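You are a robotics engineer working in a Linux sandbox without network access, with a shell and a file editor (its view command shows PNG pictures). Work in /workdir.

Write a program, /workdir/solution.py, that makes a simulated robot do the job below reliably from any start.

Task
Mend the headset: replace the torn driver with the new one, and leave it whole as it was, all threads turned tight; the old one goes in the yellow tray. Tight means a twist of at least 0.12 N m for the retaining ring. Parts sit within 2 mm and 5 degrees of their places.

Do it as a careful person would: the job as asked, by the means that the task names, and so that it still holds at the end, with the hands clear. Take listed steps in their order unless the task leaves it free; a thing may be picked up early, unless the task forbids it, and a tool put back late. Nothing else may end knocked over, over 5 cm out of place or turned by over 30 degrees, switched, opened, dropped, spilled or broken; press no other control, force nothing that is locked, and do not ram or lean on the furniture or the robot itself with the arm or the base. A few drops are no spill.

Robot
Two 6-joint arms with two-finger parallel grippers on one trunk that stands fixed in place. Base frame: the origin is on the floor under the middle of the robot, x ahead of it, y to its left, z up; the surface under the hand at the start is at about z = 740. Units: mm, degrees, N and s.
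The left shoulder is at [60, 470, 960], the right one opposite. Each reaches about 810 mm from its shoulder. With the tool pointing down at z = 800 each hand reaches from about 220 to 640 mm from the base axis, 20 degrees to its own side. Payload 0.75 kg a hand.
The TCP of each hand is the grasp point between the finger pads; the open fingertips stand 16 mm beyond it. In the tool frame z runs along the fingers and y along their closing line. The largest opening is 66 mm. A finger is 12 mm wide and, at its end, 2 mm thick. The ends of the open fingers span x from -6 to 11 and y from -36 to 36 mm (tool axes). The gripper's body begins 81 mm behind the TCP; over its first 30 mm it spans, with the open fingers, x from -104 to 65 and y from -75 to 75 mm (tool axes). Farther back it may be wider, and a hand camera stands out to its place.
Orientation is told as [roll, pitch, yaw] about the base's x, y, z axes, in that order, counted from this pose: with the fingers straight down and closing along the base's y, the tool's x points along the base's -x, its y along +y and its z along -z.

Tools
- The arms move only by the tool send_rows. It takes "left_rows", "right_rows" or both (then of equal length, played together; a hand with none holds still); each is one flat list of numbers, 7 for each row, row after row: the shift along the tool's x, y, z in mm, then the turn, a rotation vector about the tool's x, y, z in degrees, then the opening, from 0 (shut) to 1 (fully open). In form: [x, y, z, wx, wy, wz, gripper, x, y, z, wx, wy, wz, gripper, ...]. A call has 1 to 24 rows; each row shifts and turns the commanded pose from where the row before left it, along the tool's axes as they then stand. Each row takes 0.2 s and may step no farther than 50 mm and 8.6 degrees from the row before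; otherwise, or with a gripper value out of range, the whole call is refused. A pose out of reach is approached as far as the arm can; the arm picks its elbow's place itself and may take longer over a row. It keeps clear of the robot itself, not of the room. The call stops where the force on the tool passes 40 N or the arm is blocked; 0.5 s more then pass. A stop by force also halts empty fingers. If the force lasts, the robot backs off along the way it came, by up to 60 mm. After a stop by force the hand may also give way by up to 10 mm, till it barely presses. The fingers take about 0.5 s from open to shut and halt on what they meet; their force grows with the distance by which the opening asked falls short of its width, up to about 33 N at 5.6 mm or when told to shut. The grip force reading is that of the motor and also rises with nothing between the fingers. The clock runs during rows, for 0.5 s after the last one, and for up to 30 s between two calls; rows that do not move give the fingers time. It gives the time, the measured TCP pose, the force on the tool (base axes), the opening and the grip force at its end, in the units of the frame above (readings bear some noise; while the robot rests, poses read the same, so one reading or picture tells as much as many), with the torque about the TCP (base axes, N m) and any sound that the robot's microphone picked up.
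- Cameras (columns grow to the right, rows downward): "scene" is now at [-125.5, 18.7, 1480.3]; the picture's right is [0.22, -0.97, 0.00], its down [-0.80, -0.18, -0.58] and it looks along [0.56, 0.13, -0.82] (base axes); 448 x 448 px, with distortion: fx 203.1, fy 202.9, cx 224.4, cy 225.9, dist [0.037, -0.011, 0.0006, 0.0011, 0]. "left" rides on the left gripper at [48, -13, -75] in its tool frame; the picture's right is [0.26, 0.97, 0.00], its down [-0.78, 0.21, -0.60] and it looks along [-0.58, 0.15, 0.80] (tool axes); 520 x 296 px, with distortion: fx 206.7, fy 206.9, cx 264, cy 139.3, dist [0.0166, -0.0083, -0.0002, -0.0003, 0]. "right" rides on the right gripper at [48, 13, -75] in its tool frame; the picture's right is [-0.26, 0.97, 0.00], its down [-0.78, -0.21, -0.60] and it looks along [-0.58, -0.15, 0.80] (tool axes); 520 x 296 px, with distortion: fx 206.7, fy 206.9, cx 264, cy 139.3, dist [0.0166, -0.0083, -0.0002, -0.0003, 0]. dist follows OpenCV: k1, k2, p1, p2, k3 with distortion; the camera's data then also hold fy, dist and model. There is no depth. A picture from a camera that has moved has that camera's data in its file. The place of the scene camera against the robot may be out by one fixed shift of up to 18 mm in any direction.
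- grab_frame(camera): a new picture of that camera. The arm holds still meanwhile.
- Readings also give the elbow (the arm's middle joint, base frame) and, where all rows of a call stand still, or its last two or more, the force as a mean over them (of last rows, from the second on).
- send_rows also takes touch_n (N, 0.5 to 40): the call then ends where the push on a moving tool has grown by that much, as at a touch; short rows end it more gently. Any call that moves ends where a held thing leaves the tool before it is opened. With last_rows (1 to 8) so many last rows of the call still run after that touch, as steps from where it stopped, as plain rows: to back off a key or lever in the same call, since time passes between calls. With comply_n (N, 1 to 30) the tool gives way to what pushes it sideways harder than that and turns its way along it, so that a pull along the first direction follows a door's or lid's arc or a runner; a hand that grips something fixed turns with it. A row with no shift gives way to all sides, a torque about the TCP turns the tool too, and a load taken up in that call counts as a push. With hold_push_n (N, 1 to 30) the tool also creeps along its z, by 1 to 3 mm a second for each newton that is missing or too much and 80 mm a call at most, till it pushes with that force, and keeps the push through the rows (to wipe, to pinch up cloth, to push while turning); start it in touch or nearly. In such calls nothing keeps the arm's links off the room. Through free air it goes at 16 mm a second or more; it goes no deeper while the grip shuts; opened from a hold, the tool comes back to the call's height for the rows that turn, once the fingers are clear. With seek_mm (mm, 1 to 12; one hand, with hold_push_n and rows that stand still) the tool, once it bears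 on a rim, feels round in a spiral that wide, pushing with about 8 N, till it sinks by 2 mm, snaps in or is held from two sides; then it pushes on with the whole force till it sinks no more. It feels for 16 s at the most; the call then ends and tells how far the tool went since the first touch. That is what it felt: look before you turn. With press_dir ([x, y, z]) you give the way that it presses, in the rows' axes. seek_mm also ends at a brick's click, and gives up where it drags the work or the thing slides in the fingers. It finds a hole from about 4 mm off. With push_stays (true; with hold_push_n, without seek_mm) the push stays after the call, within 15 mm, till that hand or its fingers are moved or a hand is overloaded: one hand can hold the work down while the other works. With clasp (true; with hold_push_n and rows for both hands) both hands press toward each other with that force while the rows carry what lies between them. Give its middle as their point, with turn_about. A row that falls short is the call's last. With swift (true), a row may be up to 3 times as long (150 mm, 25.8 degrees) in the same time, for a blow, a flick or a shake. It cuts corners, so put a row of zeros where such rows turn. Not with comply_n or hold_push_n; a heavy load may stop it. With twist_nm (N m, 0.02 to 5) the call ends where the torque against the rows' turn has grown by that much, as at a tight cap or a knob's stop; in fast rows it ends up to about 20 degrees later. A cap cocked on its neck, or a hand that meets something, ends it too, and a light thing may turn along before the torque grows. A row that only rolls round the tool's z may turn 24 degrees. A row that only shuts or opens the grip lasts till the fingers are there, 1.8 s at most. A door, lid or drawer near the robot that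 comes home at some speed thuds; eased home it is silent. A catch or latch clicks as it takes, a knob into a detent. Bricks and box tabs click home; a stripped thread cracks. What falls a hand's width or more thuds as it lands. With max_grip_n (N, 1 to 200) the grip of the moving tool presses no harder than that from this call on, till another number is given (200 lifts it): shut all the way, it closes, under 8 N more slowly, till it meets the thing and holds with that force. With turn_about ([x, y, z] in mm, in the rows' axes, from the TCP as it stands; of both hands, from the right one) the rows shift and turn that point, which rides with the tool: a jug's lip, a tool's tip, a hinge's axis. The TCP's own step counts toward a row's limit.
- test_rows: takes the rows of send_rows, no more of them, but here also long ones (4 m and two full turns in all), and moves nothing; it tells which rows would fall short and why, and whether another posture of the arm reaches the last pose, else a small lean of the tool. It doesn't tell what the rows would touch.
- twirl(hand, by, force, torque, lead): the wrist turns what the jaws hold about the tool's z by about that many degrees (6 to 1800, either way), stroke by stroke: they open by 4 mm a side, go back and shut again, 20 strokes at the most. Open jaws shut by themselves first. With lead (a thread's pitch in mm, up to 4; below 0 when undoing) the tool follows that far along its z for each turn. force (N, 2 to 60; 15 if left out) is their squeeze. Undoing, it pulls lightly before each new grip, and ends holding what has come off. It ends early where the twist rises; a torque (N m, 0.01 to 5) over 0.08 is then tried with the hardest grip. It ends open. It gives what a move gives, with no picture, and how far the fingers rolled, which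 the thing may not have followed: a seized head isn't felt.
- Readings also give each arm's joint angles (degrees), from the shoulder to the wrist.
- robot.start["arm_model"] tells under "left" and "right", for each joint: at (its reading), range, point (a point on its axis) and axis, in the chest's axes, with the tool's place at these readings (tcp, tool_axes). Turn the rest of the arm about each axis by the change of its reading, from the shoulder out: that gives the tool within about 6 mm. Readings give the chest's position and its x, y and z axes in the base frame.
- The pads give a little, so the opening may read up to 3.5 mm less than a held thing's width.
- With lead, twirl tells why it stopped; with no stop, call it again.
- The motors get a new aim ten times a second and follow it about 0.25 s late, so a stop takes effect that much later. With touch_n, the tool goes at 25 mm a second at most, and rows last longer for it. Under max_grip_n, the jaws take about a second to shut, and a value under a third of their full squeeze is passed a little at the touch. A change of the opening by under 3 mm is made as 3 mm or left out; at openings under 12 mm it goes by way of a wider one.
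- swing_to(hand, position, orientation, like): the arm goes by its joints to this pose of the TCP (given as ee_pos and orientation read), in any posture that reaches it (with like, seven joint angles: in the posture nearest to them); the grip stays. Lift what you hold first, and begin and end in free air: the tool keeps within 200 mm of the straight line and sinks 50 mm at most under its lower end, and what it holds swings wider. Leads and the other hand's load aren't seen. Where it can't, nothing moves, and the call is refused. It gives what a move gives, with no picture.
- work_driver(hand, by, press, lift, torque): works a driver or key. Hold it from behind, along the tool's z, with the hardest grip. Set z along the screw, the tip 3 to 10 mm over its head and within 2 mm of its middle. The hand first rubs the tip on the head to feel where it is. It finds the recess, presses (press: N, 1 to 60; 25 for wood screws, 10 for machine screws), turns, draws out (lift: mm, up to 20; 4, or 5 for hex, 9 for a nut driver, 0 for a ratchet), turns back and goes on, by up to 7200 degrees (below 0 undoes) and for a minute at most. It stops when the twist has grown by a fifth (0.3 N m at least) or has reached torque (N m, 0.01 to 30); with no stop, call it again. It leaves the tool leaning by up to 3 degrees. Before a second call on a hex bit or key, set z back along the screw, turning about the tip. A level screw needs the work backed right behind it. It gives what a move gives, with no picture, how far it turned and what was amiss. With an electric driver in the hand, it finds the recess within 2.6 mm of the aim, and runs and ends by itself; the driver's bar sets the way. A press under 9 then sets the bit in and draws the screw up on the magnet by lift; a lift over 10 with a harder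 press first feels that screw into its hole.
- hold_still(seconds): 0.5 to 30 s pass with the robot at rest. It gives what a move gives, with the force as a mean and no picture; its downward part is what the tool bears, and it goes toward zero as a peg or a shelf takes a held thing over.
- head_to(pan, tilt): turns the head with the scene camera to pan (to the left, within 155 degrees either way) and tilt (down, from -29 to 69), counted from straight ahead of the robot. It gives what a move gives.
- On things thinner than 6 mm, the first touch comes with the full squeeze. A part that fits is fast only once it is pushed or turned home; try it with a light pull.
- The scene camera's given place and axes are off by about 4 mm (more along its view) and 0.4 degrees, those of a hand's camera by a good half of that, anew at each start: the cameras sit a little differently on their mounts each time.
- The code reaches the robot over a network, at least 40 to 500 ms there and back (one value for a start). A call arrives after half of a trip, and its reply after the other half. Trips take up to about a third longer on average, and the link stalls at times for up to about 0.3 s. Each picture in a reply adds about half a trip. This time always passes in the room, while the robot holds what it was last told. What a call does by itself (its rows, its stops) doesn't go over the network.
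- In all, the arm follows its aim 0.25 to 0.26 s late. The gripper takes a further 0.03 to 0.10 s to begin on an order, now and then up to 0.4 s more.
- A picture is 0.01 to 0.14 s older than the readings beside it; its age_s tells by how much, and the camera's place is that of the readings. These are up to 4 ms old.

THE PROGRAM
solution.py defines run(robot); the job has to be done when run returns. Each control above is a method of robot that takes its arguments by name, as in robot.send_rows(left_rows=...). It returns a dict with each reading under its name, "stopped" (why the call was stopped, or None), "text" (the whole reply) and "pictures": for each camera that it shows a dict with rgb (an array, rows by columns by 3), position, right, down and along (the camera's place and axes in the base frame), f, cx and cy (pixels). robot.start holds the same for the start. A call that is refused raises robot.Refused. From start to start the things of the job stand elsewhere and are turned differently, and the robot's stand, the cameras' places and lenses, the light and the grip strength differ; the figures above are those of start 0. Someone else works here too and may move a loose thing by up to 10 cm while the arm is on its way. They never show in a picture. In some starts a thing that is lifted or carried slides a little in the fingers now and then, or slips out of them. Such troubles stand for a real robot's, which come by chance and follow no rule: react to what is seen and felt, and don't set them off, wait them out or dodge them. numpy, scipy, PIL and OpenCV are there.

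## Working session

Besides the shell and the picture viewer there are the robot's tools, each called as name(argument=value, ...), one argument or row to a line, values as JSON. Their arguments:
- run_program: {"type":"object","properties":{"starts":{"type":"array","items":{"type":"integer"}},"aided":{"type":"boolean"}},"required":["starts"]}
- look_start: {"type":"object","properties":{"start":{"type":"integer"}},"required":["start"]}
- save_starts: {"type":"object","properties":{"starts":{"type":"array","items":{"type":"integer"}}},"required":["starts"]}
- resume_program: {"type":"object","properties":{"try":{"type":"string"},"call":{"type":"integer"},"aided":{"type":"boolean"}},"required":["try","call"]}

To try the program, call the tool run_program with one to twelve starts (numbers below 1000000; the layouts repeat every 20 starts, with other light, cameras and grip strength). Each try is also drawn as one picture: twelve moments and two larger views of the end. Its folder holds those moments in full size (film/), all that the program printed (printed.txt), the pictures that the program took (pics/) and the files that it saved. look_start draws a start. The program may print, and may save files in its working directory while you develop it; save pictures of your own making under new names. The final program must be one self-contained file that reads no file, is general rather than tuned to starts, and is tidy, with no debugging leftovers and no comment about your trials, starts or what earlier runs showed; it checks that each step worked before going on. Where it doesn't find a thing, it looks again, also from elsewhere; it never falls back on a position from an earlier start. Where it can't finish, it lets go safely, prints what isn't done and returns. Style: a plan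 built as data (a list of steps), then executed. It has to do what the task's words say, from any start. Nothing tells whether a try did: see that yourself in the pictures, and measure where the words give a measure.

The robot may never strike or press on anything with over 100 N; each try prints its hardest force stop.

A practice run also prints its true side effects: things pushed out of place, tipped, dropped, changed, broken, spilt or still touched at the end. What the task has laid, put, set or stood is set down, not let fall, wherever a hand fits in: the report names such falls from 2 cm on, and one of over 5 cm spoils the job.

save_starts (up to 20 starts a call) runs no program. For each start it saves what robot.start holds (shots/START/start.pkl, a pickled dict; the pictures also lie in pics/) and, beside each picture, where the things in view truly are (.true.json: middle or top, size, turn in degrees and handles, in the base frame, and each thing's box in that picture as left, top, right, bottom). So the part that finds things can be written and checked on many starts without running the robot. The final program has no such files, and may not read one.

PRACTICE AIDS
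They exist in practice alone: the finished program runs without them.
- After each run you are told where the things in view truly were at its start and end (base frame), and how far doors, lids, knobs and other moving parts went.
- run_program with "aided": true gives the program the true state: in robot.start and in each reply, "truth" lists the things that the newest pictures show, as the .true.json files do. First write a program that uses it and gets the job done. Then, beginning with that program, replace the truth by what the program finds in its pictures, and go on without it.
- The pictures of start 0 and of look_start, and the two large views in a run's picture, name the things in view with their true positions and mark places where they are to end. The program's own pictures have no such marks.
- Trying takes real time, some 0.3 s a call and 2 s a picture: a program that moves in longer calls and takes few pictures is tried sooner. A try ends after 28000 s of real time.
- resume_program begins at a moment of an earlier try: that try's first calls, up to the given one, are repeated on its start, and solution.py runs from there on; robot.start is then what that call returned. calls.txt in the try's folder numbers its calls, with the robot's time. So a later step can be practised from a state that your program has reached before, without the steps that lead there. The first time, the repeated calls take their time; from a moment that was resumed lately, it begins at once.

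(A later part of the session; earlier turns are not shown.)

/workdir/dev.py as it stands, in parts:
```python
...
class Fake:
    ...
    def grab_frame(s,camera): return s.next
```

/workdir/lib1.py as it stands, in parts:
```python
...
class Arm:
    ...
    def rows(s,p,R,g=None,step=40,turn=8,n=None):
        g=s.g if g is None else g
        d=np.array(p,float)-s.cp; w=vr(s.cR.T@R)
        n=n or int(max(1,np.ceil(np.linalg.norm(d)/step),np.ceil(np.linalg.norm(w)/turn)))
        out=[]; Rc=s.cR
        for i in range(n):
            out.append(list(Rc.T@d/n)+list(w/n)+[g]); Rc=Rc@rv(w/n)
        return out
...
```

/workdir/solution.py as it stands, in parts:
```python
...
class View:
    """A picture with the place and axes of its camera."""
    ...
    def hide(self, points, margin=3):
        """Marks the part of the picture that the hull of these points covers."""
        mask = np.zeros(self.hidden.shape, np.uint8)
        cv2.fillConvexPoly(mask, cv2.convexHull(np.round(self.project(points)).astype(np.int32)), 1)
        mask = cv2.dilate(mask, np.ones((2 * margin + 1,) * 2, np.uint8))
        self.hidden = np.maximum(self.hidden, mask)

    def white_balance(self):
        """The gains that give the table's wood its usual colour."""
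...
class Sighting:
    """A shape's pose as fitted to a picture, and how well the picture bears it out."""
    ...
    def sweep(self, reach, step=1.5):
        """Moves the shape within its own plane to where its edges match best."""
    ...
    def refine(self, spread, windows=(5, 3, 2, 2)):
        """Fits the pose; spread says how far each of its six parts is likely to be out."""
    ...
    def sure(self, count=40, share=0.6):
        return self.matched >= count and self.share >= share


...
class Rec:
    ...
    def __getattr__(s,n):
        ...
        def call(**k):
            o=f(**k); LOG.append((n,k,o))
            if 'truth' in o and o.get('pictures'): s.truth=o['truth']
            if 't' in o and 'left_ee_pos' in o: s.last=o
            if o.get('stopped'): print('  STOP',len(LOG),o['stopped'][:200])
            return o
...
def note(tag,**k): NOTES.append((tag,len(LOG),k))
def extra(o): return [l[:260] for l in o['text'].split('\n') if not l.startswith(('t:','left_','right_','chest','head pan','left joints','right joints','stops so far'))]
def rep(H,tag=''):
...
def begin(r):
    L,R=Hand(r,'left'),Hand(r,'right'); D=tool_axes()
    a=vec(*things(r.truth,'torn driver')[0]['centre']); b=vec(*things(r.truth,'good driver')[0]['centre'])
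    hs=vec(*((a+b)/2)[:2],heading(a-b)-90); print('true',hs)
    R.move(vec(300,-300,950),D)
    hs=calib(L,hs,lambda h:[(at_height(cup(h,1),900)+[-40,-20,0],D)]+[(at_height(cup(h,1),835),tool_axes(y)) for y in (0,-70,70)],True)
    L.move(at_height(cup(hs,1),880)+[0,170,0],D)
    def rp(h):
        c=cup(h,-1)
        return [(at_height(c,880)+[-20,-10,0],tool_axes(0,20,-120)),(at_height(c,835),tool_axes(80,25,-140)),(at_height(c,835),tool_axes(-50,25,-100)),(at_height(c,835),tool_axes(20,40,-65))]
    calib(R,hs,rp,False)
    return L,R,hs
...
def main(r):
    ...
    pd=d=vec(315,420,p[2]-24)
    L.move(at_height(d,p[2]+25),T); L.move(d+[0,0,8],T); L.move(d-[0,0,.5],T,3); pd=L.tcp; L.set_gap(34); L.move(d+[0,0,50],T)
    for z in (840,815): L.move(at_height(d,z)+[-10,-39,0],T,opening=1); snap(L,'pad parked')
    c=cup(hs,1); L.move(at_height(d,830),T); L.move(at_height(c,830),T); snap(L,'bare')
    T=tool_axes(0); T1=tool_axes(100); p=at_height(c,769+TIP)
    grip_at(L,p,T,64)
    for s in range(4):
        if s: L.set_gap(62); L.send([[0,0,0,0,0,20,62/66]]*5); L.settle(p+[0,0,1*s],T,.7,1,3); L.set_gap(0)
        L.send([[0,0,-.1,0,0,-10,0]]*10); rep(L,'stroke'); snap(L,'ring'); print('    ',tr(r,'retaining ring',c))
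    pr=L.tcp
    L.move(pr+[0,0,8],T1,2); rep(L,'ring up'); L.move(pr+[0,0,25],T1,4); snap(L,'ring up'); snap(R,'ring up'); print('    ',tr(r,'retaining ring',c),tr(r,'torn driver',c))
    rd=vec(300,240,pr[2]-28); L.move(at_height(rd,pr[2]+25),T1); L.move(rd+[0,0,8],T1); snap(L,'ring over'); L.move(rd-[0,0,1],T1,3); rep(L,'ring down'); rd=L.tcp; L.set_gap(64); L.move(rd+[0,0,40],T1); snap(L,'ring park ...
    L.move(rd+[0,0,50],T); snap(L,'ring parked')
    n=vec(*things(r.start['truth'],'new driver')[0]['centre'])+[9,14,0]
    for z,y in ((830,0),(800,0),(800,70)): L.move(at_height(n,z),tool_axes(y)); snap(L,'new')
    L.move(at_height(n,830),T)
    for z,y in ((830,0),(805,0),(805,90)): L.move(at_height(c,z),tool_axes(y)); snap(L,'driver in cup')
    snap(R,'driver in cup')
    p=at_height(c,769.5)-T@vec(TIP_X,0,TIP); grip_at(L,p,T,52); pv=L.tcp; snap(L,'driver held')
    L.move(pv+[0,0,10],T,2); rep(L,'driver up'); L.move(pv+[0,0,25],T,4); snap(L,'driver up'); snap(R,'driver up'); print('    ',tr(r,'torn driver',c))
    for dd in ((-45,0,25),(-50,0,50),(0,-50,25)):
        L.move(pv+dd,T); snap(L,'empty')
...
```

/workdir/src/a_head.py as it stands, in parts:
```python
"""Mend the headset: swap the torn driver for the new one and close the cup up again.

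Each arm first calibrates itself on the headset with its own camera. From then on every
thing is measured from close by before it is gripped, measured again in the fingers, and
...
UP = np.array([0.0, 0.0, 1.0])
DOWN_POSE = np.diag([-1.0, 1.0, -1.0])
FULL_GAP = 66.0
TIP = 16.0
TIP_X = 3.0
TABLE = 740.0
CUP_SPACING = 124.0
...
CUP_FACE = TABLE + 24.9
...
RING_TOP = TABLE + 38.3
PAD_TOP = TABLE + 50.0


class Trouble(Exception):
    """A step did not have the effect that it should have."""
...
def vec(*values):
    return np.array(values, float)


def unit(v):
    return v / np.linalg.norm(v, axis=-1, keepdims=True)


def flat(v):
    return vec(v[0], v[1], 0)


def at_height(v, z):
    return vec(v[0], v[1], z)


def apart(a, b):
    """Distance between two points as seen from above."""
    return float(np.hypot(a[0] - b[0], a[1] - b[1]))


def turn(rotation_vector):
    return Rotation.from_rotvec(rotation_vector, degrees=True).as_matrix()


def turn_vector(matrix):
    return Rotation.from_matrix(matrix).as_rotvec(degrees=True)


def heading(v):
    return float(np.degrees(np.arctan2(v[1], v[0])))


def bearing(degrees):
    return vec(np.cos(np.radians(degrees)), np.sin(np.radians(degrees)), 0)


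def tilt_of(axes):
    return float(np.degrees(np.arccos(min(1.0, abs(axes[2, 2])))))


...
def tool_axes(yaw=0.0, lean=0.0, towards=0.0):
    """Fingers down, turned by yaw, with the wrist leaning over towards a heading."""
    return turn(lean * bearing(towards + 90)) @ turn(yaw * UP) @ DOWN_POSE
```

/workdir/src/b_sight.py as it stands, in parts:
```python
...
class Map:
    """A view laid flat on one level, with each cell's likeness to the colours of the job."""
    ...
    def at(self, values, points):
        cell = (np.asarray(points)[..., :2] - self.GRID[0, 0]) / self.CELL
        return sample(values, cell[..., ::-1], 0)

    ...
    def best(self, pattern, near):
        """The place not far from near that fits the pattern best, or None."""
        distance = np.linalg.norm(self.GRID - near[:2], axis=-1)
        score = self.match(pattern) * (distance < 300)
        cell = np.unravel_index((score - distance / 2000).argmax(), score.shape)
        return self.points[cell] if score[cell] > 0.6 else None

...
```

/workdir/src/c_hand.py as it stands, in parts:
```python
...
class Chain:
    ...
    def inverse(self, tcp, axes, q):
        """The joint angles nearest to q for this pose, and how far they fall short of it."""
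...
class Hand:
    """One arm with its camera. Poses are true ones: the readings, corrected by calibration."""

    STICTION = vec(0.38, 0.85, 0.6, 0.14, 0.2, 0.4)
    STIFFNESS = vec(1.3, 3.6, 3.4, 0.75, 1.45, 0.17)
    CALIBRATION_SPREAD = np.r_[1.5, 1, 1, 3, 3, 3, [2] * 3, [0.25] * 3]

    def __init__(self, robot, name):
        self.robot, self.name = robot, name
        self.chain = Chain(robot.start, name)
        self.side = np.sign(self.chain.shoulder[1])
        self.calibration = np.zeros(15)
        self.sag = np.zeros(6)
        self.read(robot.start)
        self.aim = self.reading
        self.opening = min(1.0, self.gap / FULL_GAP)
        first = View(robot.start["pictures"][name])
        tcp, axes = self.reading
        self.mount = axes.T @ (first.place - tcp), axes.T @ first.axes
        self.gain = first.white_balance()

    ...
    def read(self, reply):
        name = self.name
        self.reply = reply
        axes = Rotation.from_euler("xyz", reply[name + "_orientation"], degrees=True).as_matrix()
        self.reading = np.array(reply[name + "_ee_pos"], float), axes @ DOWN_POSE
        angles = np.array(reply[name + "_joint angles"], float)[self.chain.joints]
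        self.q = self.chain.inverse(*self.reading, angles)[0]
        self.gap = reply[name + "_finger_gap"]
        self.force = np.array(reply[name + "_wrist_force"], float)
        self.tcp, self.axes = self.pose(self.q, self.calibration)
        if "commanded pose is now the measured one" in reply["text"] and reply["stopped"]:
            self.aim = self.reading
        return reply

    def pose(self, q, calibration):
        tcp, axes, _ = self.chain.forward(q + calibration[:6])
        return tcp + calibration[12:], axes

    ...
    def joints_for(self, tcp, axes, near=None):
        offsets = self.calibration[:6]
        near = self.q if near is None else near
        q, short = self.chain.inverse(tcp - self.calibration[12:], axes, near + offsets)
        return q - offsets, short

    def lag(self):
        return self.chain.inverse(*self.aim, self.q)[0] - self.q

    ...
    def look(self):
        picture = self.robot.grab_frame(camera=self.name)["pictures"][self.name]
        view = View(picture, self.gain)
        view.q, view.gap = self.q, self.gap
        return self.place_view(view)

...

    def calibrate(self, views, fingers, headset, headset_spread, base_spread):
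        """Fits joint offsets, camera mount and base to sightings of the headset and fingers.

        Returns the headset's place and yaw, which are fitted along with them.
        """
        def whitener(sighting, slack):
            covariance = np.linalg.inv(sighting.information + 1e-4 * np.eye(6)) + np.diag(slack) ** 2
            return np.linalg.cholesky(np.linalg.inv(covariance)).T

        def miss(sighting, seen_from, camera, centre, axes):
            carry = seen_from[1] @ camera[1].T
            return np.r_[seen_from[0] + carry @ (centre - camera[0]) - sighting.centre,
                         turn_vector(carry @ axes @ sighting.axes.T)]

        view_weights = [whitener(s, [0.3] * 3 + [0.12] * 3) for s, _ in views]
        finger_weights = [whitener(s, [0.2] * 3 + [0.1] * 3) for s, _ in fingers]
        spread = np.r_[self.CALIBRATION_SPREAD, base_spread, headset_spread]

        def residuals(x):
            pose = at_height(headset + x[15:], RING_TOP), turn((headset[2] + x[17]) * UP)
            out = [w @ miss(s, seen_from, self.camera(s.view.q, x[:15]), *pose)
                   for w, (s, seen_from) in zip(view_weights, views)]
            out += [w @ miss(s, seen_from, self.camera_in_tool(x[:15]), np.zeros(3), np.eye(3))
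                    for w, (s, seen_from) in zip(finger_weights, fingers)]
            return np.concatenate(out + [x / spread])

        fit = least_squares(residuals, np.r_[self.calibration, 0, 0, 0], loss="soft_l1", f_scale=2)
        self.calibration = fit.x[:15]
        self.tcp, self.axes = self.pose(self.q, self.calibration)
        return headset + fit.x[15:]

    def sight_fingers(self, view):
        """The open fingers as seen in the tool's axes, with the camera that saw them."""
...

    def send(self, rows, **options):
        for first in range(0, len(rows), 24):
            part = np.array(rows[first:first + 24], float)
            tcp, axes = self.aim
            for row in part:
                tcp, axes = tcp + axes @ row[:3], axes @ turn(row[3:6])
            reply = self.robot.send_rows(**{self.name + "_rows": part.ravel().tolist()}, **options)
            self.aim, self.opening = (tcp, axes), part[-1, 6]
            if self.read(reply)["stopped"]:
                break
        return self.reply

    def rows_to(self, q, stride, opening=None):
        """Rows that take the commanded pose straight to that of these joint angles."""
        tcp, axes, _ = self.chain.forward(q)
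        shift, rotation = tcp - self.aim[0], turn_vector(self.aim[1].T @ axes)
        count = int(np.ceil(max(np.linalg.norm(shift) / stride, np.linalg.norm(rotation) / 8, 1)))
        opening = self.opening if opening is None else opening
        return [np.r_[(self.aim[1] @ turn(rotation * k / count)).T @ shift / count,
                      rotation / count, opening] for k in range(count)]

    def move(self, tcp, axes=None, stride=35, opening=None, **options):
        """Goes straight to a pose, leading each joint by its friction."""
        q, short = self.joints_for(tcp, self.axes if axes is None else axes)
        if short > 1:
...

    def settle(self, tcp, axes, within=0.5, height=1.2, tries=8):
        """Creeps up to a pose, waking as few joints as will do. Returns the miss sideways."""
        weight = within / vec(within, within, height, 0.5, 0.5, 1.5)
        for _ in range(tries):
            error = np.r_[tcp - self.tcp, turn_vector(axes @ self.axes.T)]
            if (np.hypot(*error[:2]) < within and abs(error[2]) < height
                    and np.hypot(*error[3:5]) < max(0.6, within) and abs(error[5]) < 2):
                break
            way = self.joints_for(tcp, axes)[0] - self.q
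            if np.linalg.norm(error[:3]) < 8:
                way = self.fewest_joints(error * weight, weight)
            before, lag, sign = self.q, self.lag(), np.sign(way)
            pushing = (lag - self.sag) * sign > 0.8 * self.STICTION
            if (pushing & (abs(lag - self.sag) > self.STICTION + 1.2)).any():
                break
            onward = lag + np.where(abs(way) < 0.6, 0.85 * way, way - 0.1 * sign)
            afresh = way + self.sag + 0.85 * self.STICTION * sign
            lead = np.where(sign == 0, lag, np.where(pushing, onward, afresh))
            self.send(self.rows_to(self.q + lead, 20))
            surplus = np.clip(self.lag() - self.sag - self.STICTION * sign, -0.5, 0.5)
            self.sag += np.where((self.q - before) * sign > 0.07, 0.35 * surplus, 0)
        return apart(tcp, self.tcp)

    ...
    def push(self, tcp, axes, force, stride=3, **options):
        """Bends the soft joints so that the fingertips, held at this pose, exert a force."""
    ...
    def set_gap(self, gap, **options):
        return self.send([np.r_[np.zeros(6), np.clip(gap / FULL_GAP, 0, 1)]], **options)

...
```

```bash
cd /workdir; python3 - <<'E'
s=open('src/c_hand.py').read()
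s=s.replace('''        self.sag = np.zeros(6)
        self.read(robot.start)
''','''        self.sag = np.zeros(6)
        self.other, self.part, self.aim_known = None, None, True
        self.read(robot.start)
''')
s=s.replace('''        self.reply = reply
        axes = Rot''','''        axes = Rot''')
s=s.replace('''        if "commanded pose is now the measured one" in reply["text"] and reply["stopped"]:
            self.aim = self.reading
        return reply
''','''
    def hear(self, reply):
        """Takes a reply's readings for both arms. A stop leaves the commanded pose in doubt."""
        for hand in self, self.other:
            hand.read(reply)
        if reply["stopped"]:
            for hand in (self, self.other) if "force" in reply["stopped"] else (self,):
                hand.aim, hand.aim_known = hand.reading, False
        return reply
''')
s=s.replace('''    def lag(self):''','''    def leaned(self, tcp, axes):
        """These axes, leaning towards the shoulder no more than the reach calls for."""
        towards = heading(self.chain.shoulder - tcp)
        for lean in range(0, 41, 2):
            leaning = turn(lean * bearing(towards + 90)) @ axes
            q, short = self.joints_for(tcp, leaning)
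            if short < 0.1 and q[2] > 18:
                return leaning
        raise Trouble(f"the {self.name} arm cannot reach {np.round(tcp)}")

    def lag(self):''')
s=s.replace('''        q, short = self.chain.inverse(tcp - self.calibration[12:], axes, near + offsets)
''','''        q, short = self.chain.inverse(tcp - self.calibration[12:], axes, near + offsets)
''')
s=s.replace('''        Returns the headset's place and yaw, which are fitted along with them.
''','''        Returns the headset's place and yaw, which are fitted along with them, and the misfit.
''')
s=s.replace('''    def calibrate(self, views, fingers, headset, headset_spread, base_spread):''','''    def calibrate(self, views, fingers, headset):''')
s=s.replace('''        spread = np.r_[self.CALIBRATION_SPREAD, base_spread, headset_spread]
''','''        spread = np.r_[self.CALIBRATION_SPREAD, 40, 40, 8]
''')
s=s.replace("[2] * 3, [0.25] * 3]","[2] * 3, [0.25] * 3, [3] * 3]")
s=s.replace("        return headset + fit.x[15:]\n","        return headset + fit.x[15:], abs(fit.fun[:6 * len(views)]).max()\n")
a=s.index('    def send(self'); b=s.index('    def rows_to(')
s=s[:a]+'''    def send(self, rows, **options):
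        for first in range(0, len(rows), 24):
            part = np.array(rows[first:first + 24], float)
            tcp, axes = self.aim
            for row in part:
                tcp, axes = tcp + axes @ row[:3], axes @ turn(row[3:6])
            reply = self.robot.send_rows(**{self.name + "_rows": part.ravel().tolist()}, **options)
            self.aim, self.opening = (tcp, axes), part[-1, 6]
            if self.hear(reply)["stopped"]:
                if "twist_nm" in options and "force" not in reply["stopped"]:
                    break
                raise Trouble(reply["stopped"])
        return reply

    def renew_aim(self):
        """Makes the commanded pose known again. The hand has to be in free air."""
        if not self.aim_known:
            tcp, axes = self.reading
            angles = Rotation.from_matrix(axes @ DOWN_POSE).as_euler("xyz", degrees=True)
            self.hear(self.robot.swing_to(hand=self.name, position=tcp.tolist(),
                                          orientation=angles.tolist()))
            self.aim, self.aim_known = (tcp, axes), True

'''+s[b:]
s=s.replace('''    def settle(self,''','''    def travel(self, tcp, axes, height=CLEAR_HEIGHT, opening=None):
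        """Goes up to a height, across, and down to a pose."""
        if self.tcp[2] < height - 4:
            self.move(at_height(self.tcp, height), self.leaned(at_height(self.tcp, height), self.axes), 12)
        self.renew_aim()
        if tcp[2] < height - 4:
            self.move(at_height(tcp, height), self.leaned(at_height(tcp, height), axes), opening=opening)
            self.move(tcp, self.leaned(tcp, axes), 12)
        else:
            self.move(tcp, self.leaned(tcp, axes), opening=opening)

    def settle(self,''')
open('src/c_hand.py','w').write(s.rstrip('\n')+'\n\n\n')
s=open('src/a_head.py').read()
s=s.replace("PAD_TOP = TABLE + 50.0\n","PAD_TOP = TABLE + 50.0\nCLEAR_HEIGHT = TABLE + 90.0\n")
open('src/a_head.py','w').write(s)
E
cat > src/d_job.py <<'E'
# ---------------------------------------------------------------- the parts

class Part:
    """A round part: its looks and size, how the fingers take it, and where it is."""

    def __init__(self, name, shape, pattern, radius, height, seat, depth, width, aside=0.0, ahead=TIP_X):
        self.name, self.shape, self.pattern = name, shape, pattern
        self.radius, self.height, self.seat = radius, height, seat
        self.depth, self.width, self.aside, self.ahead = depth, width, aside, ahead
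        self.in_cup = True
        self.top, self.normal = None, UP
        self.in_tool = None

    def hull(self, top):
        return np.array([top + self.radius * bearing(angle) - down * UP
                         for angle in range(0, 360, 15) for down in (0, min(self.height, 13))])


def upright(normal):
    """The least turn that brings this direction to point up."""
    axis = np.cross(normal, UP)
    return turn(np.degrees(axis * np.arctan2(np.linalg.norm(axis), normal[2])
                           / max(np.linalg.norm(axis), 1e-9)))


# ---------------------------------------------------------------- the job

class Mender:
    """The worker hand takes the torn cup apart while the helper holds the headset down."""

    HOLD_FORCE = 18.0
    TIGHT = 0.25
    STROKE = 100

    def __init__(self, robot):
        self.robot = robot
        self.worker, self.helper = Hand(robot, "left"), Hand(robot, "right")
        self.worker.other, self.helper.other = self.helper, self.worker
        self.pad = Part("ear pad", pad_shape,
                        (("grey", 32, 46, 0.7), ("wood", 0, 20, 0.15), ("wood", 56, 64, 0.15)),
                        49, 26, PAD_TOP, depth=9.3, width=18.9, aside=39)
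        self.ring = Part("retaining ring", ring_shape, (("red", 19, 25, 1), ("grey", 33, 45, -0.3)),
                         26, 13.5, RING_TOP, depth=8, width=51, ahead=0)
        self.torn = Part("torn driver", torn_driver_shape, (("grey", 0, 19, 1), ("grey", 30, 40, -0.7)),
                         20, 16, DRIVER_TOP, depth=6.3, width=38.5)
        self.new = Part("new driver", new_driver_shape,
                        (("gold", 0, 13, 1), ("red", 19, 25, -1), ("gold", 26, 34, -1)),
                        20, 16, DRIVER_TOP, depth=6.3, width=38.5)
        self.new.in_cup = False
        self.cup, self.way, self.tray = None, None, None
        self.scene_shift = np.zeros(3)
        self.holding = None

    # -- where things are

    @property
    def good_cup(self):
        return self.cup - CUP_SPACING * self.way

    @property
    def yaw(self):
        return heading(self.way) % 180 - 90

    def set_headset(self, middle, yaw):
        self.way = bearing(yaw + 90) * np.sign(bearing(yaw + 90) @ self.way)
        self.cup = flat(middle) + CUP_SPACING / 2 * self.way

    def rest(self, hand):
        hand.travel(vec(280, 350 * hand.side, 930), tool_axes(), opening=1)

    def scene_views(self):
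        """Views from the head, in the arms' frame, with the free hands out of the way."""
        for hand in self.worker, self.helper:
            if not hand.part and not (self.holding and hand is self.helper):
                self.rest(hand)
        for pan, tilt in (0, 50), (25, 55), (-25, 55):
            self.worker.hear(self.robot.head_to(pan=pan, tilt=tilt))
            yield self.scene_view(self.robot.grab_frame(camera="scene"))

    def scene_view(self, reply):
        picture = reply["pictures"]["scene"]
        view = View(picture, View(picture).white_balance())
        view.place += self.scene_shift
        return view

    def overviews(self, hand, place):
        """Wide views of the table around a place: first the hand's own, then the head's."""
        for back, aside in (110, 0), (190, 0), (110, 130), (30, 0):
            y = place[1] + aside * hand.side
            if self.holding:
                y = hand.side * max(hand.side * y, hand.side * self.cup[1] + 20)
            hand.travel(vec(np.clip(place[0] - back, 240, 430), y, 950), tool_axes(), opening=1)
            yield hand.look()
        yield from self.scene_views()

    def survey(self):
        """Finds the headset and both trays from the head, and gives each hand its role."""
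        for view in itertools.chain([self.scene_view(self.robot.start)], self.scene_views()):
            low = Map(view, TABLE + 15)
            cups, spares, tray = Map(view, RING_TOP).cups(), low.tray("blue"), low.tray("gold")
            if cups and spares and tray:
                break
        else:
            raise Trouble("the headset and the two trays are not all in sight")
        self.cup, self.way = flat(cups[1]), unit(cups[1] - cups[0])
        self.new.top, self.tray = at_height(spares[0], TABLE + 22), tray[0]
        if self.way[1] * self.worker.side < 0:
            self.worker, self.helper = self.helper, self.worker
        self.rest(self.helper)

    def find_headset(self, hand):
        for view in self.overviews(hand, self.cup - CUP_SPACING / 2 * self.way):
            cups = Map(view, RING_TOP).cups(self.way)
            if cups:
                self.cup, self.way = flat(cups[1]), unit(cups[1] - cups[0])
                return
        raise Trouble("the headset is not in sight")

    def calibrate(self, hand):
        """Looks at the headset from four sides and fits the arm's errors to what it sees."""
        near = 1 if hand is self.worker else -1
        before = self.cup - CUP_SPACING / 2 * self.way
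        headset, views, fingers = vec(*before[:2], self.yaw), [], []
        hand.calibration = np.zeros(15)
        for back, across, z, yaw in (45, 35, 900, 0), (0, 62, 838, 0), (0, 62, 838, -65), (0, 62, 838, 70):
            self.set_headset(headset, headset[2])
            over = at_height(headset, z) + near * across * self.way - vec(back, 0, 0)
            hand.travel(over, tool_axes(yaw * hand.side), opening=1)
            view = hand.look()
            finger_sighting = hand.sight_fingers(view)
            if finger_sighting[0].sure(30):
                fingers.append(finger_sighting)
            sighting = Sighting(view, headset_shape, at_height(headset, RING_TOP), turn(headset[2] * UP))
            sighting.sweep(12 if views else 56, 2).refine([10] * 3 + [4] * 3, (10, 6, 4, 3, 2, 2))
            misfit = np.inf
            if sighting.sure(70):
                views.append((sighting, (view.place, view.axes)))
                headset, misfit = hand.calibrate(views, fingers, headset)
            if misfit > 5:
                self.find_headset(hand)
                raise Trouble("the headset is not where it was")
        shift = flat(headset) - before
        if hand is self.worker and np.linalg.norm(shift) < 45:
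            self.scene_shift += shift
            self.new.top, self.tray = self.new.top + shift, self.tray + shift
        elif np.linalg.norm(shift) < 45:
            hand.calibration[12:] -= shift
            hand.tcp = hand.tcp - shift
            headset = headset - shift
        self.set_headset(headset, headset[2])
        if hand is self.worker:
            self.rest(hand)

    def sight_cup(self, view, reach=12):
        """Measures the worker's cup in a view. Returns the middle of its face."""
        if self.pad.in_cup:
            sighting = Sighting(view, closed_cup_shape, at_height(self.cup, RING_TOP))
            sighting.sweep(reach, 1).refine([4, 4, 2, 0.5, 0.5, 0.1], (6, 4, 3, 2, 2))
        else:
            sighting = Sighting(view, cup_face_shape, at_height(self.cup, CUP_FACE), turn(self.yaw * UP))
            sighting.sweep(reach, 1).refine([3, 3, 1.5, 0.4, 0.4, 4], (4, 3, 2, 2))
        if not sighting.sure(35, 0.55):
            raise Trouble("the cup is not where it was")
        if not self.pad.in_cup:
            self.way = turn((heading(sighting.axes[:, 0]) - self.yaw) * UP) @ self.way
        self.cup = flat(sighting.centre)
        return sighting.centre - (RING_TOP - CUP_FACE) * UP * self.pad.in_cup

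    def look_at_cup(self, yaw):
        """The worker's empty hand measures its cup from above, searching for it if need be."""
        for last_chance in False, True:
            self.worker.travel(at_height(self.cup, CLEAR_HEIGHT), tool_axes(yaw), opening=1)
            view = self.worker.look()
            try:
                return view, self.sight_cup(view)
            except Trouble:
                if last_chance:
                    raise
                self.let_go()
                self.find_headset(self.worker)

    def find(self, hand, part, yaw):
        """Measures a loose part from close above, searching for it if it is not there."""
        def measure(top, reach):
            hand.travel(at_height(top, CLEAR_HEIGHT), tool_axes(yaw), opening=1)
            view = hand.look()
            for z in top[2], TABLE + part.height, CUP_FACE + part.height:
                sighting = Sighting(view, part.shape, at_height(top, z)).sweep(reach)
                if sighting.refine([5, 5, 5, 4, 4, 0.1], (8, 5, 3, 2, 2)).sure(30):
                    return sighting

        def guesses():
            last = part.top
            yield last
            for view in self.overviews(hand, last):
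                guess = Map(view, TABLE + part.height).best(part.pattern, last)
                if guess is not None:
                    yield guess

        for guess in guesses():
            sighting = measure(guess, 50)
            if sighting and apart(sighting.centre, guess) > 8:
                sighting = measure(sighting.centre, 8)
            if sighting:
                part.top, part.normal = sighting.centre, sighting.axes[:, 2]
                return
        raise Trouble(f"the {part.name} is not in sight")

    def free_spot(self, part, for_helper=False):
        """A bare piece of table near the cup, with room for the part and the fingers."""
        worker = self.worker
        for x, aside in (250, -40 if for_helper else 110), (340, 20 if for_helper else 170):
            worker.travel(vec(x, self.cup[1] + aside * worker.side, 960), tool_axes(), opening=1)
            table = Map(worker.look(), TABLE)
            room = table.room()
            for cup in self.cup, self.good_cup:
                room = np.minimum(room, np.linalg.norm(Map.GRID - cup[:2], axis=-1) - 52)
            points = table.points[::2, ::2].reshape(-1, 3)
            reach = [np.linalg.norm((points - hand.chain.shoulder)[:, :2], axis=1)
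                     for hand in (worker, self.helper)[:1 + for_helper]]
            spare = table.at(room, points) - part.radius - (8 if for_helper else 28)
            if for_helper:
                for side in -1, 1:
                    spare = np.minimum(spare, table.at(room, points + side * vec(0, 32, 0)) - 20)
                cost = np.maximum(np.max(reach, 0), 540) - 4 * np.minimum(spare, 10)
            else:
                spare[(points - self.cup) @ self.way < 0] = -1
                cost = np.linalg.norm(flat(self.cup) - points * [1, 1, 0], axis=1) - 3 * np.minimum(spare, 12)
            usable = (spare > 0) & (reach[0] > 230) & (np.max(reach, 0) < 630)
            if usable.any():
                return points[usable][cost[usable].argmin()]
        raise Trouble(f"there is no room to put down the {part.name}")

    # -- holding the headset

    def hold(self):
        """The helper presses the good cup's pad down with its shut fingertips."""
        helper = self.helper
        if self.holding and helper.aim_known:
            return
        self.let_go()

        def awkwardness(swing):
            axes = tool_axes(self.yaw + swing, 43, heading(-self.way) + swing)
            q, short = helper.joints_for(on_pad(at_height(self.good_cup, RING_TOP), axes), axes)
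            return 100 * short + max(0, 40 - q[4]) + max(0, 42 - q[2]) + 0.3 * abs(swing + 15 * helper.side)

        def on_pad(ring_top, axes):
            return ring_top + 39 * self.way + (PAD_TOP - RING_TOP) * UP - axes @ vec(TIP_X, 0, TIP)

        swing = min(range(-30, 31, 5), key=awkwardness)
        axes = tool_axes(self.yaw + swing, 43, heading(-self.way) + swing)
        helper.travel(at_height(self.good_cup - 8 * self.way, CLEAR_HEIGHT + 12), axes, opening=1)
        sighting = Sighting(helper.look(), closed_cup_shape, at_height(self.good_cup, RING_TOP))
        sighting.sweep(14, 1).refine([5, 5, 3, 1, 1, 0.1], (6, 4, 3, 2, 2))
        if not sighting.sure():
            self.find_headset(helper)
            raise Trouble("the good cup is not where it was")
        tcp = on_pad(sighting.centre, axes)
        helper.move(tcp + 22 * UP, axes, opening=0)
        helper.move(tcp + 9 * UP, axes, 8)
        helper.settle(tcp + 4 * UP, axes, 1, 2)
        self.holding = tcp + UP, axes
        for force in 3, self.HOLD_FORCE:
            helper.push(*self.holding, -force * UP)
        if abs(helper.tcp[2] - tcp[2]) > 5 or apart(helper.tcp, tcp) > 7:
            self.let_go()
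            raise Trouble("the helper missed the pad")

    def let_go(self):
        if self.holding:
            tcp, axes = self.holding
            self.holding = None
            self.helper.move(tcp + 12 * UP, axes, 4)
            self.helper.move(tcp + 40 * UP - 30 * self.way, axes)
            self.rest(self.helper)

    # -- taking and putting

    def grip_pose(self, part, top, axes):
        return top - part.depth * UP + part.aside * self.way - axes @ vec(part.ahead, 0, TIP)

    def grip(self, hand, part, yaw):
        """Closes the fingers on a part whose top has just been measured."""
        axes = tool_axes(yaw)
        if part.normal[2] < np.cos(np.radians(5)):
            axes = upright(part.normal).T @ axes
        axes = hand.leaned(self.grip_pose(part, part.top, axes) + 18 * UP, axes)
        tcp = self.grip_pose(part, part.top, axes)
        hand.move(tcp + 22 * UP, axes, opening=min(1, (part.width + 15) / FULL_GAP))
        hand.settle(tcp + 14 * UP, axes, 1, 2.5)
        hand.move(tcp + 2 * UP, axes, 5)
        if hand.settle(tcp, axes, 0.6, 0.8) > 2.5 or abs(hand.tcp[2] - tcp[2]) > 2.5:
            raise Trouble(f"the fingers do not get round the {part.name}")
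        hand.set_gap(0)
        if abs(hand.gap - part.width) > 3:
            raise Trouble(f"the fingers missed the {part.name}")
        centre = hand.axes.T @ (part.top - hand.tcp)
        centre[1] = part.aside * np.sign(centre[1])
        hand.part, part.in_tool = part, (centre, hand.axes.T @ upright(part.normal).T)

    def check_held(self, hand):
        """Notes where a part was lost if the fingers have closed on nothing."""
        part = hand.part
        if abs(hand.gap - part.width) > 4:
            hand.part, part.in_cup = None, False
            part.top = at_height(hand.tcp + hand.axes @ part.in_tool[0], TABLE + part.height)
            raise Trouble(f"the {part.name} slipped out of the fingers")

    def sight_held(self, hand, view):
        """Measures how the part sits in the fingers. Returns its top, or None if unsure."""
        part = hand.part
        centre, axes = part.in_tool
        start = hand.tcp + hand.axes @ centre, hand.axes @ axes
        for reach in 0, 9:
            sighting = Sighting(view, part.shape, *start).sweep(reach, 1)
            if sighting.refine([3, 3, 3, 4, 4, 0.1], (8, 5, 3, 2, 2)).sure(30):
                part.in_tool = hand.axes.T @ (sighting.centre - hand.tcp), hand.axes.T @ sighting.axes
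                return sighting.centre

    def pose_for(self, hand, top, yaw):
        """The tool's pose that has the held part level with its top at this point."""
        centre, axes = hand.part.in_tool
        level = upright(tool_axes(yaw) @ axes[:, 2]) @ tool_axes(yaw)
        level = hand.leaned(top - level @ centre, level)
        return top - level @ centre, level

    def carry(self, hand, place, yaw, over):
        """Lifts the held part's foot to a height and takes it across to a place."""
        part = hand.part
        top = at_height(place, over + part.height)
        rise = top[2] - (hand.tcp + hand.axes @ part.in_tool[0])[2]
        if rise > 2:
            hand.move(hand.tcp + min(rise, 12) * UP, stride=3)
            hand.move(hand.tcp + max(rise - 12, 0) * UP, stride=6)
            self.check_held(hand)
        hand.move(*self.pose_for(hand, top, yaw), stride=20)
        self.check_held(hand)

    def release(self, hand):
        part = hand.part
        part.top, part.normal, hand.part = hand.tcp + hand.axes @ part.in_tool[0], UP, None
        hand.set_gap(part.width + 14)
        hand.move(hand.tcp + 20 * UP, stride=6)

    def set_down(self, hand, spot, yaw):
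        """Lowers the held part until it stands on the spot, and lets it go."""
        part = hand.part
        top = spot + part.height * UP
        hand.move(*self.pose_for(hand, top + 10 * UP, yaw), stride=8)
        self.check_held(hand)
        self.sight_held(hand, hand.look())
        tcp, axes = self.pose_for(hand, top, yaw)
        hand.settle(tcp + 5 * UP, axes, 1.5, 2, 3)
        hand.push(tcp, axes, -4 * UP, 2)
        self.check_held(hand)
        if hand.tcp[2] > tcp[2] + 6:
            raise Trouble(f"something is in the way of the {part.name}")
        self.release(hand)

    def park(self, part, spot, yaw):
        part.in_cup = False
        self.carry(self.worker, spot, yaw, part.seat - part.height + 18 + 3 * (part is self.pad))
        self.set_down(self.worker, spot, yaw)

    def take_from_cup(self, part, yaw):
        """Grips a part in the cup, or one that has slipped, wherever it lies."""
        if part.in_cup:
            face = self.look_at_cup(yaw)[1]
            part.top, part.normal = face + (part.seat - CUP_FACE) * UP, UP
        else:
            self.find(self.worker, part, yaw)
        self.grip(self.worker, part, yaw)

    def line_up(self, part, yaw, gaps, within):
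        """Brings the held part over the cup's middle by sight, nearer at each look."""
        worker = self.worker
        face = at_height(self.cup, CUP_FACE)
        for gap in gaps + gaps[-1:] * 3:
            tcp, axes = self.pose_for(worker, face + (part.seat - CUP_FACE + gap) * UP, yaw)
            worker.settle(tcp, axes, within, 0.9)
            self.check_held(worker)
            view = worker.look()
            top = self.sight_held(worker, view)
            if top is None:
                raise Trouble(f"the {part.name} cannot be made out in the fingers")
            if part is not self.pad:
                view.hide(part.hull(top), 2)
                face = self.sight_cup(view, 4)
            if gap == gaps[-1] and apart(top, face) < 1.5 * within:
                break
        return face

    def lower_into_cup(self, part, yaw, gaps, rest, within=0.4):
        """Lines the held part up and lowers it until it rests that far over its seat."""
        worker = self.worker
        for _ in range(3):
            face = self.line_up(part, yaw, gaps, within)
            tcp, axes = self.pose_for(worker, face + (part.seat - CUP_FACE + rest) * UP, yaw)
            worker.settle(tcp + (gaps[-1] - rest - 3.5) * UP, axes, within, 0.9, 1)
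            worker.push(tcp, axes, -3 * UP, 1.5)
            self.check_held(worker)
            if worker.tcp[2] < tcp[2] + 2.2:
                return tcp, axes
            gaps = gaps[-1:]
        raise Trouble(f"the {part.name} does not go in")

    # -- the steps

    def pull_off_pad(self):
        pad, worker = self.pad, self.worker
        spot = self.free_spot(pad)
        self.hold()
        self.take_from_cup(pad, self.yaw)
        helper_height = self.helper.tcp[2]
        worker.move(worker.tcp + 11 * UP, stride=2)
        if self.helper.tcp[2] > helper_height + 2:
            raise Trouble("the ear pad does not come off")
        self.park(pad, spot, self.yaw)

    def roll(self, degrees, rise=0.0, step=10, **options):
        count = int(np.ceil(abs(degrees) / step))
        row = vec(0, 0, -rise / count, 0, 0, -degrees / count, self.worker.opening)
        return self.worker.send([row] * count, **options)

    def grip_ring_anew(self, yaw, top):
        worker = self.worker
        worker.set_gap(FULL_GAP)
        axes = tool_axes(yaw)
        tcp = self.grip_pose(self.ring, top, axes)
        self.roll(yaw - heading(-worker.axes[:, 0]), step=20)
        worker.settle(tcp, axes, 0.6, 1, 4)
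        worker.set_gap(0)

    def unscrew_ring(self):
        ring, worker = self.ring, self.worker
        first, last = sorted((0, self.STROKE * worker.side))
        spot = self.free_spot(ring)
        self.hold()
        self.take_from_cup(ring, first)
        for stroke in range(16 if ring.in_cup else 0):
            if stroke:
                self.grip_ring_anew(first, ring.top + min(stroke, 2) * UP)
            self.roll(self.STROKE, 0.8)
            if stroke % 2 and stroke > 2:
                heights = vec(worker.tcp[2], self.helper.tcp[2])
                ring.in_tool = vec(0, 0, TIP - ring.depth), worker.axes.T
                worker.move(worker.tcp + 7 * UP, stride=2)
                rise = vec(worker.tcp[2], self.helper.tcp[2]) - heights
                if rise[0] > 4.5 and rise[1] < 1:
                    break
        else:
            if ring.in_cup:
                raise Trouble("the retaining ring does not come off")
        self.park(ring, spot, heading(-worker.axes[:, 0]))

    def take_out_torn_driver(self):
        self.let_go()
        spot = self.free_spot(self.torn, for_helper=True)
        self.take_from_cup(self.torn, 0)
        self.park(self.torn, spot, 0)
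        self.rest(self.worker)

    def bin_torn_driver(self):
        helper, torn = self.helper, self.torn
        for view in self.overviews(helper, self.tray):
            tray = Map(view, TABLE + 22).tray("gold")
            if tray:
                break
        else:
            raise Trouble("the yellow tray is not in sight")
        self.tray = tray[0]
        yaw = helper.side * ((helper.side * (tray[1] - 90) + 70) % 180 - 70)
        self.find(helper, torn, 0)
        self.grip(helper, torn, 0)
        self.carry(helper, torn.top + vec(0, 90 * helper.side, 0), 0, TABLE + 12)
        self.carry(helper, self.tray, yaw, TABLE + 37)
        self.set_down(helper, self.tray, yaw)
        self.rest(helper)

    def fetch(self, part, yaw, cup_yaw):
        self.hold()
        self.look_at_cup(cup_yaw)
        self.find(self.worker, part, yaw)
        self.grip(self.worker, part, yaw)
        self.carry(self.worker, self.cup, cup_yaw, part.seat - part.height + 18)

    def seat_new_driver(self):
        self.fetch(self.new, 80 * self.worker.side, 0)
        self.lower_into_cup(self.new, 0, (11, 7.5), 0)
        self.release(self.worker)
        self.new.in_cup = True

    def screw_on_ring(self):
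        ring, worker = self.ring, self.worker
        last, first = sorted((0, self.STROKE * worker.side))
        self.fetch(ring, first, first)
        tcp, axes = self.lower_into_cup(ring, first, (15, 11.5), 2.5)
        worker.part, ring.in_cup = None, True
        top = at_height(self.cup, RING_TOP)
        for stroke in range(12):
            if stroke:
                self.grip_ring_anew(first, top + UP)
            if self.roll(-self.STROKE, -0.8, 4.5, twist_nm=self.TIGHT)["stopped"]:
                break
        else:
            raise Trouble("the retaining ring does not get tight")
        worker.set_gap(FULL_GAP)

    def press_on_pad(self):
        pad, worker = self.pad, self.worker
        self.fetch(pad, self.yaw, self.yaw)
        self.lower_into_cup(pad, self.yaw, (17,), 3, 0.6)
        self.release(worker)
        pad.in_cup = True
        axes = tool_axes(self.yaw)
        tcp = at_height(self.cup, PAD_TOP) - axes @ vec(TIP_X, 0, TIP)
        worker.move(tcp + 14 * UP, axes, opening=1)
        worker.settle(tcp + 7 * UP, axes, 0.8, 2)
        for force in 5, 15, 25:
            worker.push(tcp, axes, -force * UP)
        worker.move(tcp + 15 * UP, axes, 4)

    def clear_hands(self):
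        self.rest(self.worker)
        self.let_go()

    def recover(self):
        """Frees the hands: whatever is held is set down first."""
        for hand in self.worker, self.helper:
            if not (self.holding and hand is self.helper):
                hand.part = None
                hand.set_gap(hand.gap + 14)
                hand.move(hand.tcp + 20 * UP, stride=6)


def run(robot):
    job = Mender(robot)
    plan = [
        ("find the headset and the trays", job.survey),
        ("calibrate the working arm", lambda: job.calibrate(job.worker)),
        ("calibrate the helping arm", lambda: job.calibrate(job.helper)),
        ("pull off the ear pad", job.pull_off_pad),
        ("unscrew the retaining ring", job.unscrew_ring),
        ("take out the torn driver", job.take_out_torn_driver),
        ("put the torn driver in the yellow tray", job.bin_torn_driver),
        ("seat the new driver", job.seat_new_driver),
        ("screw the retaining ring tight", job.screw_on_ring),
        ("press the ear pad on", job.press_on_pad),
        ("take the hands away", job.clear_hands),
    ]
    for number, (name, step) in enumerate(plan):
        for _ in range(4):
            try:
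                step()
                print("done:", name)
                break
            except (Trouble, robot.Refused) as trouble:
                print(f"trouble ({name}): {trouble}")
                job.recover()
        else:
            print("not done:", "; ".join(name for name, _ in plan[number:]))
            return
E
cat > exp/rec.py <<'E'

# ---- development harness
import pickle, time, traceback, sys
np.set_printoptions(precision=2,suppress=True,linewidth=220)
LOG=[]; NOTES=[]; TRACE=open('trace.txt','w'); STATE={}
def trace(*a): print(len(LOG),*a,file=TRACE); TRACE.flush()
_print=print
def print(*a,**k):
    if 'file' not in k: _print(len(LOG),*a,file=TRACE); _print(len(LOG),*a)
    else: _print(*a,**k)
def extra(o): return [l[:300] for l in o['text'].split('\n') if not l.startswith(('t:','left_','right_','chest','head pan','left joints','right joints','stops so far'))]
class Rec:
    def __init__(s,r): s._r=r; s.start=r.start; s.Refused=r.Refused; s.last=r.start; s.truth=r.start.get('truth'); STATE['r']=s
    def __getattr__(s,n):
        f=getattr(s._r,n)
        def call(**k):
            o=f(**k); LOG.append((n,k,o))
            if 'truth' in o and o.get('pictures'): s.truth=o['truth']
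            if 'left_ee_pos' in o:
                s.last=o
                if extra(o): trace('   reply',n,extra(o))
            return o
        return call
def note(tag,**k): NOTES.append((tag,len(LOG),k))
def state(H): return '%s p %s tilt %.1f lag %s F %s Tz %s gap %s'%(H.name[0],H.tcp.round(1),tilt_of(H.axes),H.lag(),H.force,STATE['r'].last[H.name+'_torque'][2],H.gap)
def wrap(cls,name,after):
    f=getattr(cls,name)
    def g(s,*a,**k):
        n=len(LOG); o=f(s,*a,**k); after(s,o,n,*a,**k); return o
    setattr(cls,name,g)
def short_truth():
    T=STATE['r'].truth or []
    c=[t for t in T if t['name']=='good driver']
    return ' '.join('%s%s/%d/%d'%(t['name'].split()[0][:4],[int(x) for x in t['centre']],t['yaw'],t['tilt']) for t in T if 'centre' in t and t['name'] in ('retaining ring','ear pad','new driver','torn driver') and not (c and apart(c[0]['centre'],t['centre'])<3)).replace(', ',',')
def on_look(H,v,n):
    note('snap look',hand=H.name,q=H.q,gap=H.gap,cal=H.calibration.copy()); v.index=len(LOG); trace('look',H.name[0],H.tcp.round(1),short_truth())
wrap(Hand,'look',on_look)
def on_refine(s,o,n,*a,**k):
    note('sight',index=getattr(s.view,'index',0),shape=s.shape.__name__,centre=s.centre,axes=s.axes,hidden=np.packbits(s.view.hidden>0))
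    trace('     sight',s.shape.__name__[:-6],s.matched,round(s.share,2),s.centre,turn_vector(upright(s.axes[:,2]).T)[:2].round(1))
wrap(Sighting,'refine',on_refine)
wrap(Hand,'settle',lambda H,o,n,tcp,*a,**k:trace('  settle',len(LOG)-n,'calls, err',H.tcp-tcp))
wrap(Hand,'push',lambda H,o,n,tcp,ax,F,*a,**k:trace('  push',F[2],'err',H.tcp-tcp,state(H)))
wrap(Hand,'set_gap',lambda H,o,n,g,**k:trace('  gap',round(g),state(H)) if g==0 else None)
wrap(Hand,'calibrate',lambda H,o,n,*a:trace('  cal',H.calibration,o))
wrap(Mender,'roll',lambda s,o,n,d,*a,**k:trace('  roll',round(d),'yaw %.1f'%heading(-s.worker.axes[:,0]),state(s.worker)) if s.worker.opening==0 else None)
wrap(Mender,'free_spot',lambda s,o,n,*a,**k:trace('  spot',o,'cup',s.cup))
_run=run
def run(robot):
    try: _run(Rec(robot))
    except Exception: traceback.print_exc(file=sys.stdout)
    pickle.dump((robot.start,LOG,NOTES),open('log.pkl','wb'))
E
cat > mk.sh <<'E'
#!/bin/bash
# mk.sh dev [extra] | final
cd /workdir
if [ "$1" = final ]; then cat src/*.py > solution.py; else cat src/*.py exp/rec.py $2 > solution.py; fi
python3 -m pyflakes solution.py 2>/dev/null; python3 -m py_compile solution.py
E
chmod +x mk.sh; ./mk.sh dev
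```

```text
(no output)
```

run_program(
  starts=[3],
  aided=true,
)

```text
start 3: the program ran to its end; ended at 405 s after 358 calls; force stops 0; side effects: none; picture: runs/011_start3/film.png
truly, at the start (base frame, mm): studio headset middle [413.0, 36.0, 753.0], turned -94.0 degrees; new driver middle [424.0, 265.0, 754.0], turned -78.0 degrees; good driver middle [342.0, -21.0, 767.0], turned -94.0 degrees; retaining ring middle [350.0, 102.0, 771.0], turned -94.0 degrees; ear pad middle [350.0, 102.0, 777.0], turned -94.0 degrees; retaining ring middle [342.0, -21.0, 771.0], turned -94.0 degrees; ear pad middle [342.0, -21.0, 777.0], turned -94.0 degrees; torn driver middle [350.0, 102.0, 767.0], turned -94.0 degrees; scrap top [392.0, -200.0, 744.0], turned -97.0 degrees; yellow tray middle [392.0, -200.0, 754.0], turned -97.0 degrees; blue spares tray middle [424.0, 265.0, 745.0], turned -78.0 degrees; headset leaflet middle [734.0, 50.0, 873.0], turned -77.0 degrees
truly, at the end (base frame, mm): studio headset middle [411.0, 34.0, 753.0], turned -94.0 degrees; new driver middle [349.0, 101.0, 767.0], turned -159.0 degrees; good driver middle [340.0, -23.0, 767.0], turned -94.0 degrees; retaining ring middle [349.0, 100.0, 771.0], turned 104.0 degrees; ear pad middle [301.0, 221.0, 753.0], turned -87.0 degrees; retaining ring middle [340.0, -23.0, 771.0], turned -94.0 degrees; ear pad middle [340.0, -23.0, 777.0], turned -94.0 degrees; torn driver middle [387.0, -201.0, 752.0], turned -99.0 degrees; scrap top [392.0, -200.0, 744.0], turned -97.0 degrees; blue spares tray middle [420.0, 266.0, 745.0], turned -78.0 degrees; yellow tray middle [392.0, -200.0, 754.0], turned -97.0 degrees; headset leaflet middle [734.0, 50.0,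 873.0], turned -77.0 degrees
1 done: find the headset and the trays
10 done: calibrate the working arm
18 done: calibrate the helping arm
49 done: pull off the ear pad
97 done: unscrew the retaining ring
131 done: take out the torn driver
163 done: put the torn driver in the yellow tray
225 done: seat the new driver
286 done: screw the retaining ring tight
304 trouble (press the ear pad on): the fingers missed the ear pad
326 trouble (press the ear pad on): the fingers missed the ear pad
339 trouble (press the ear pad on): the fingers missed the ear pad
356 trouble (press the ear pad on): the fingers missed the ear pad
358 not done: press the ear pad on; take the hands away
```

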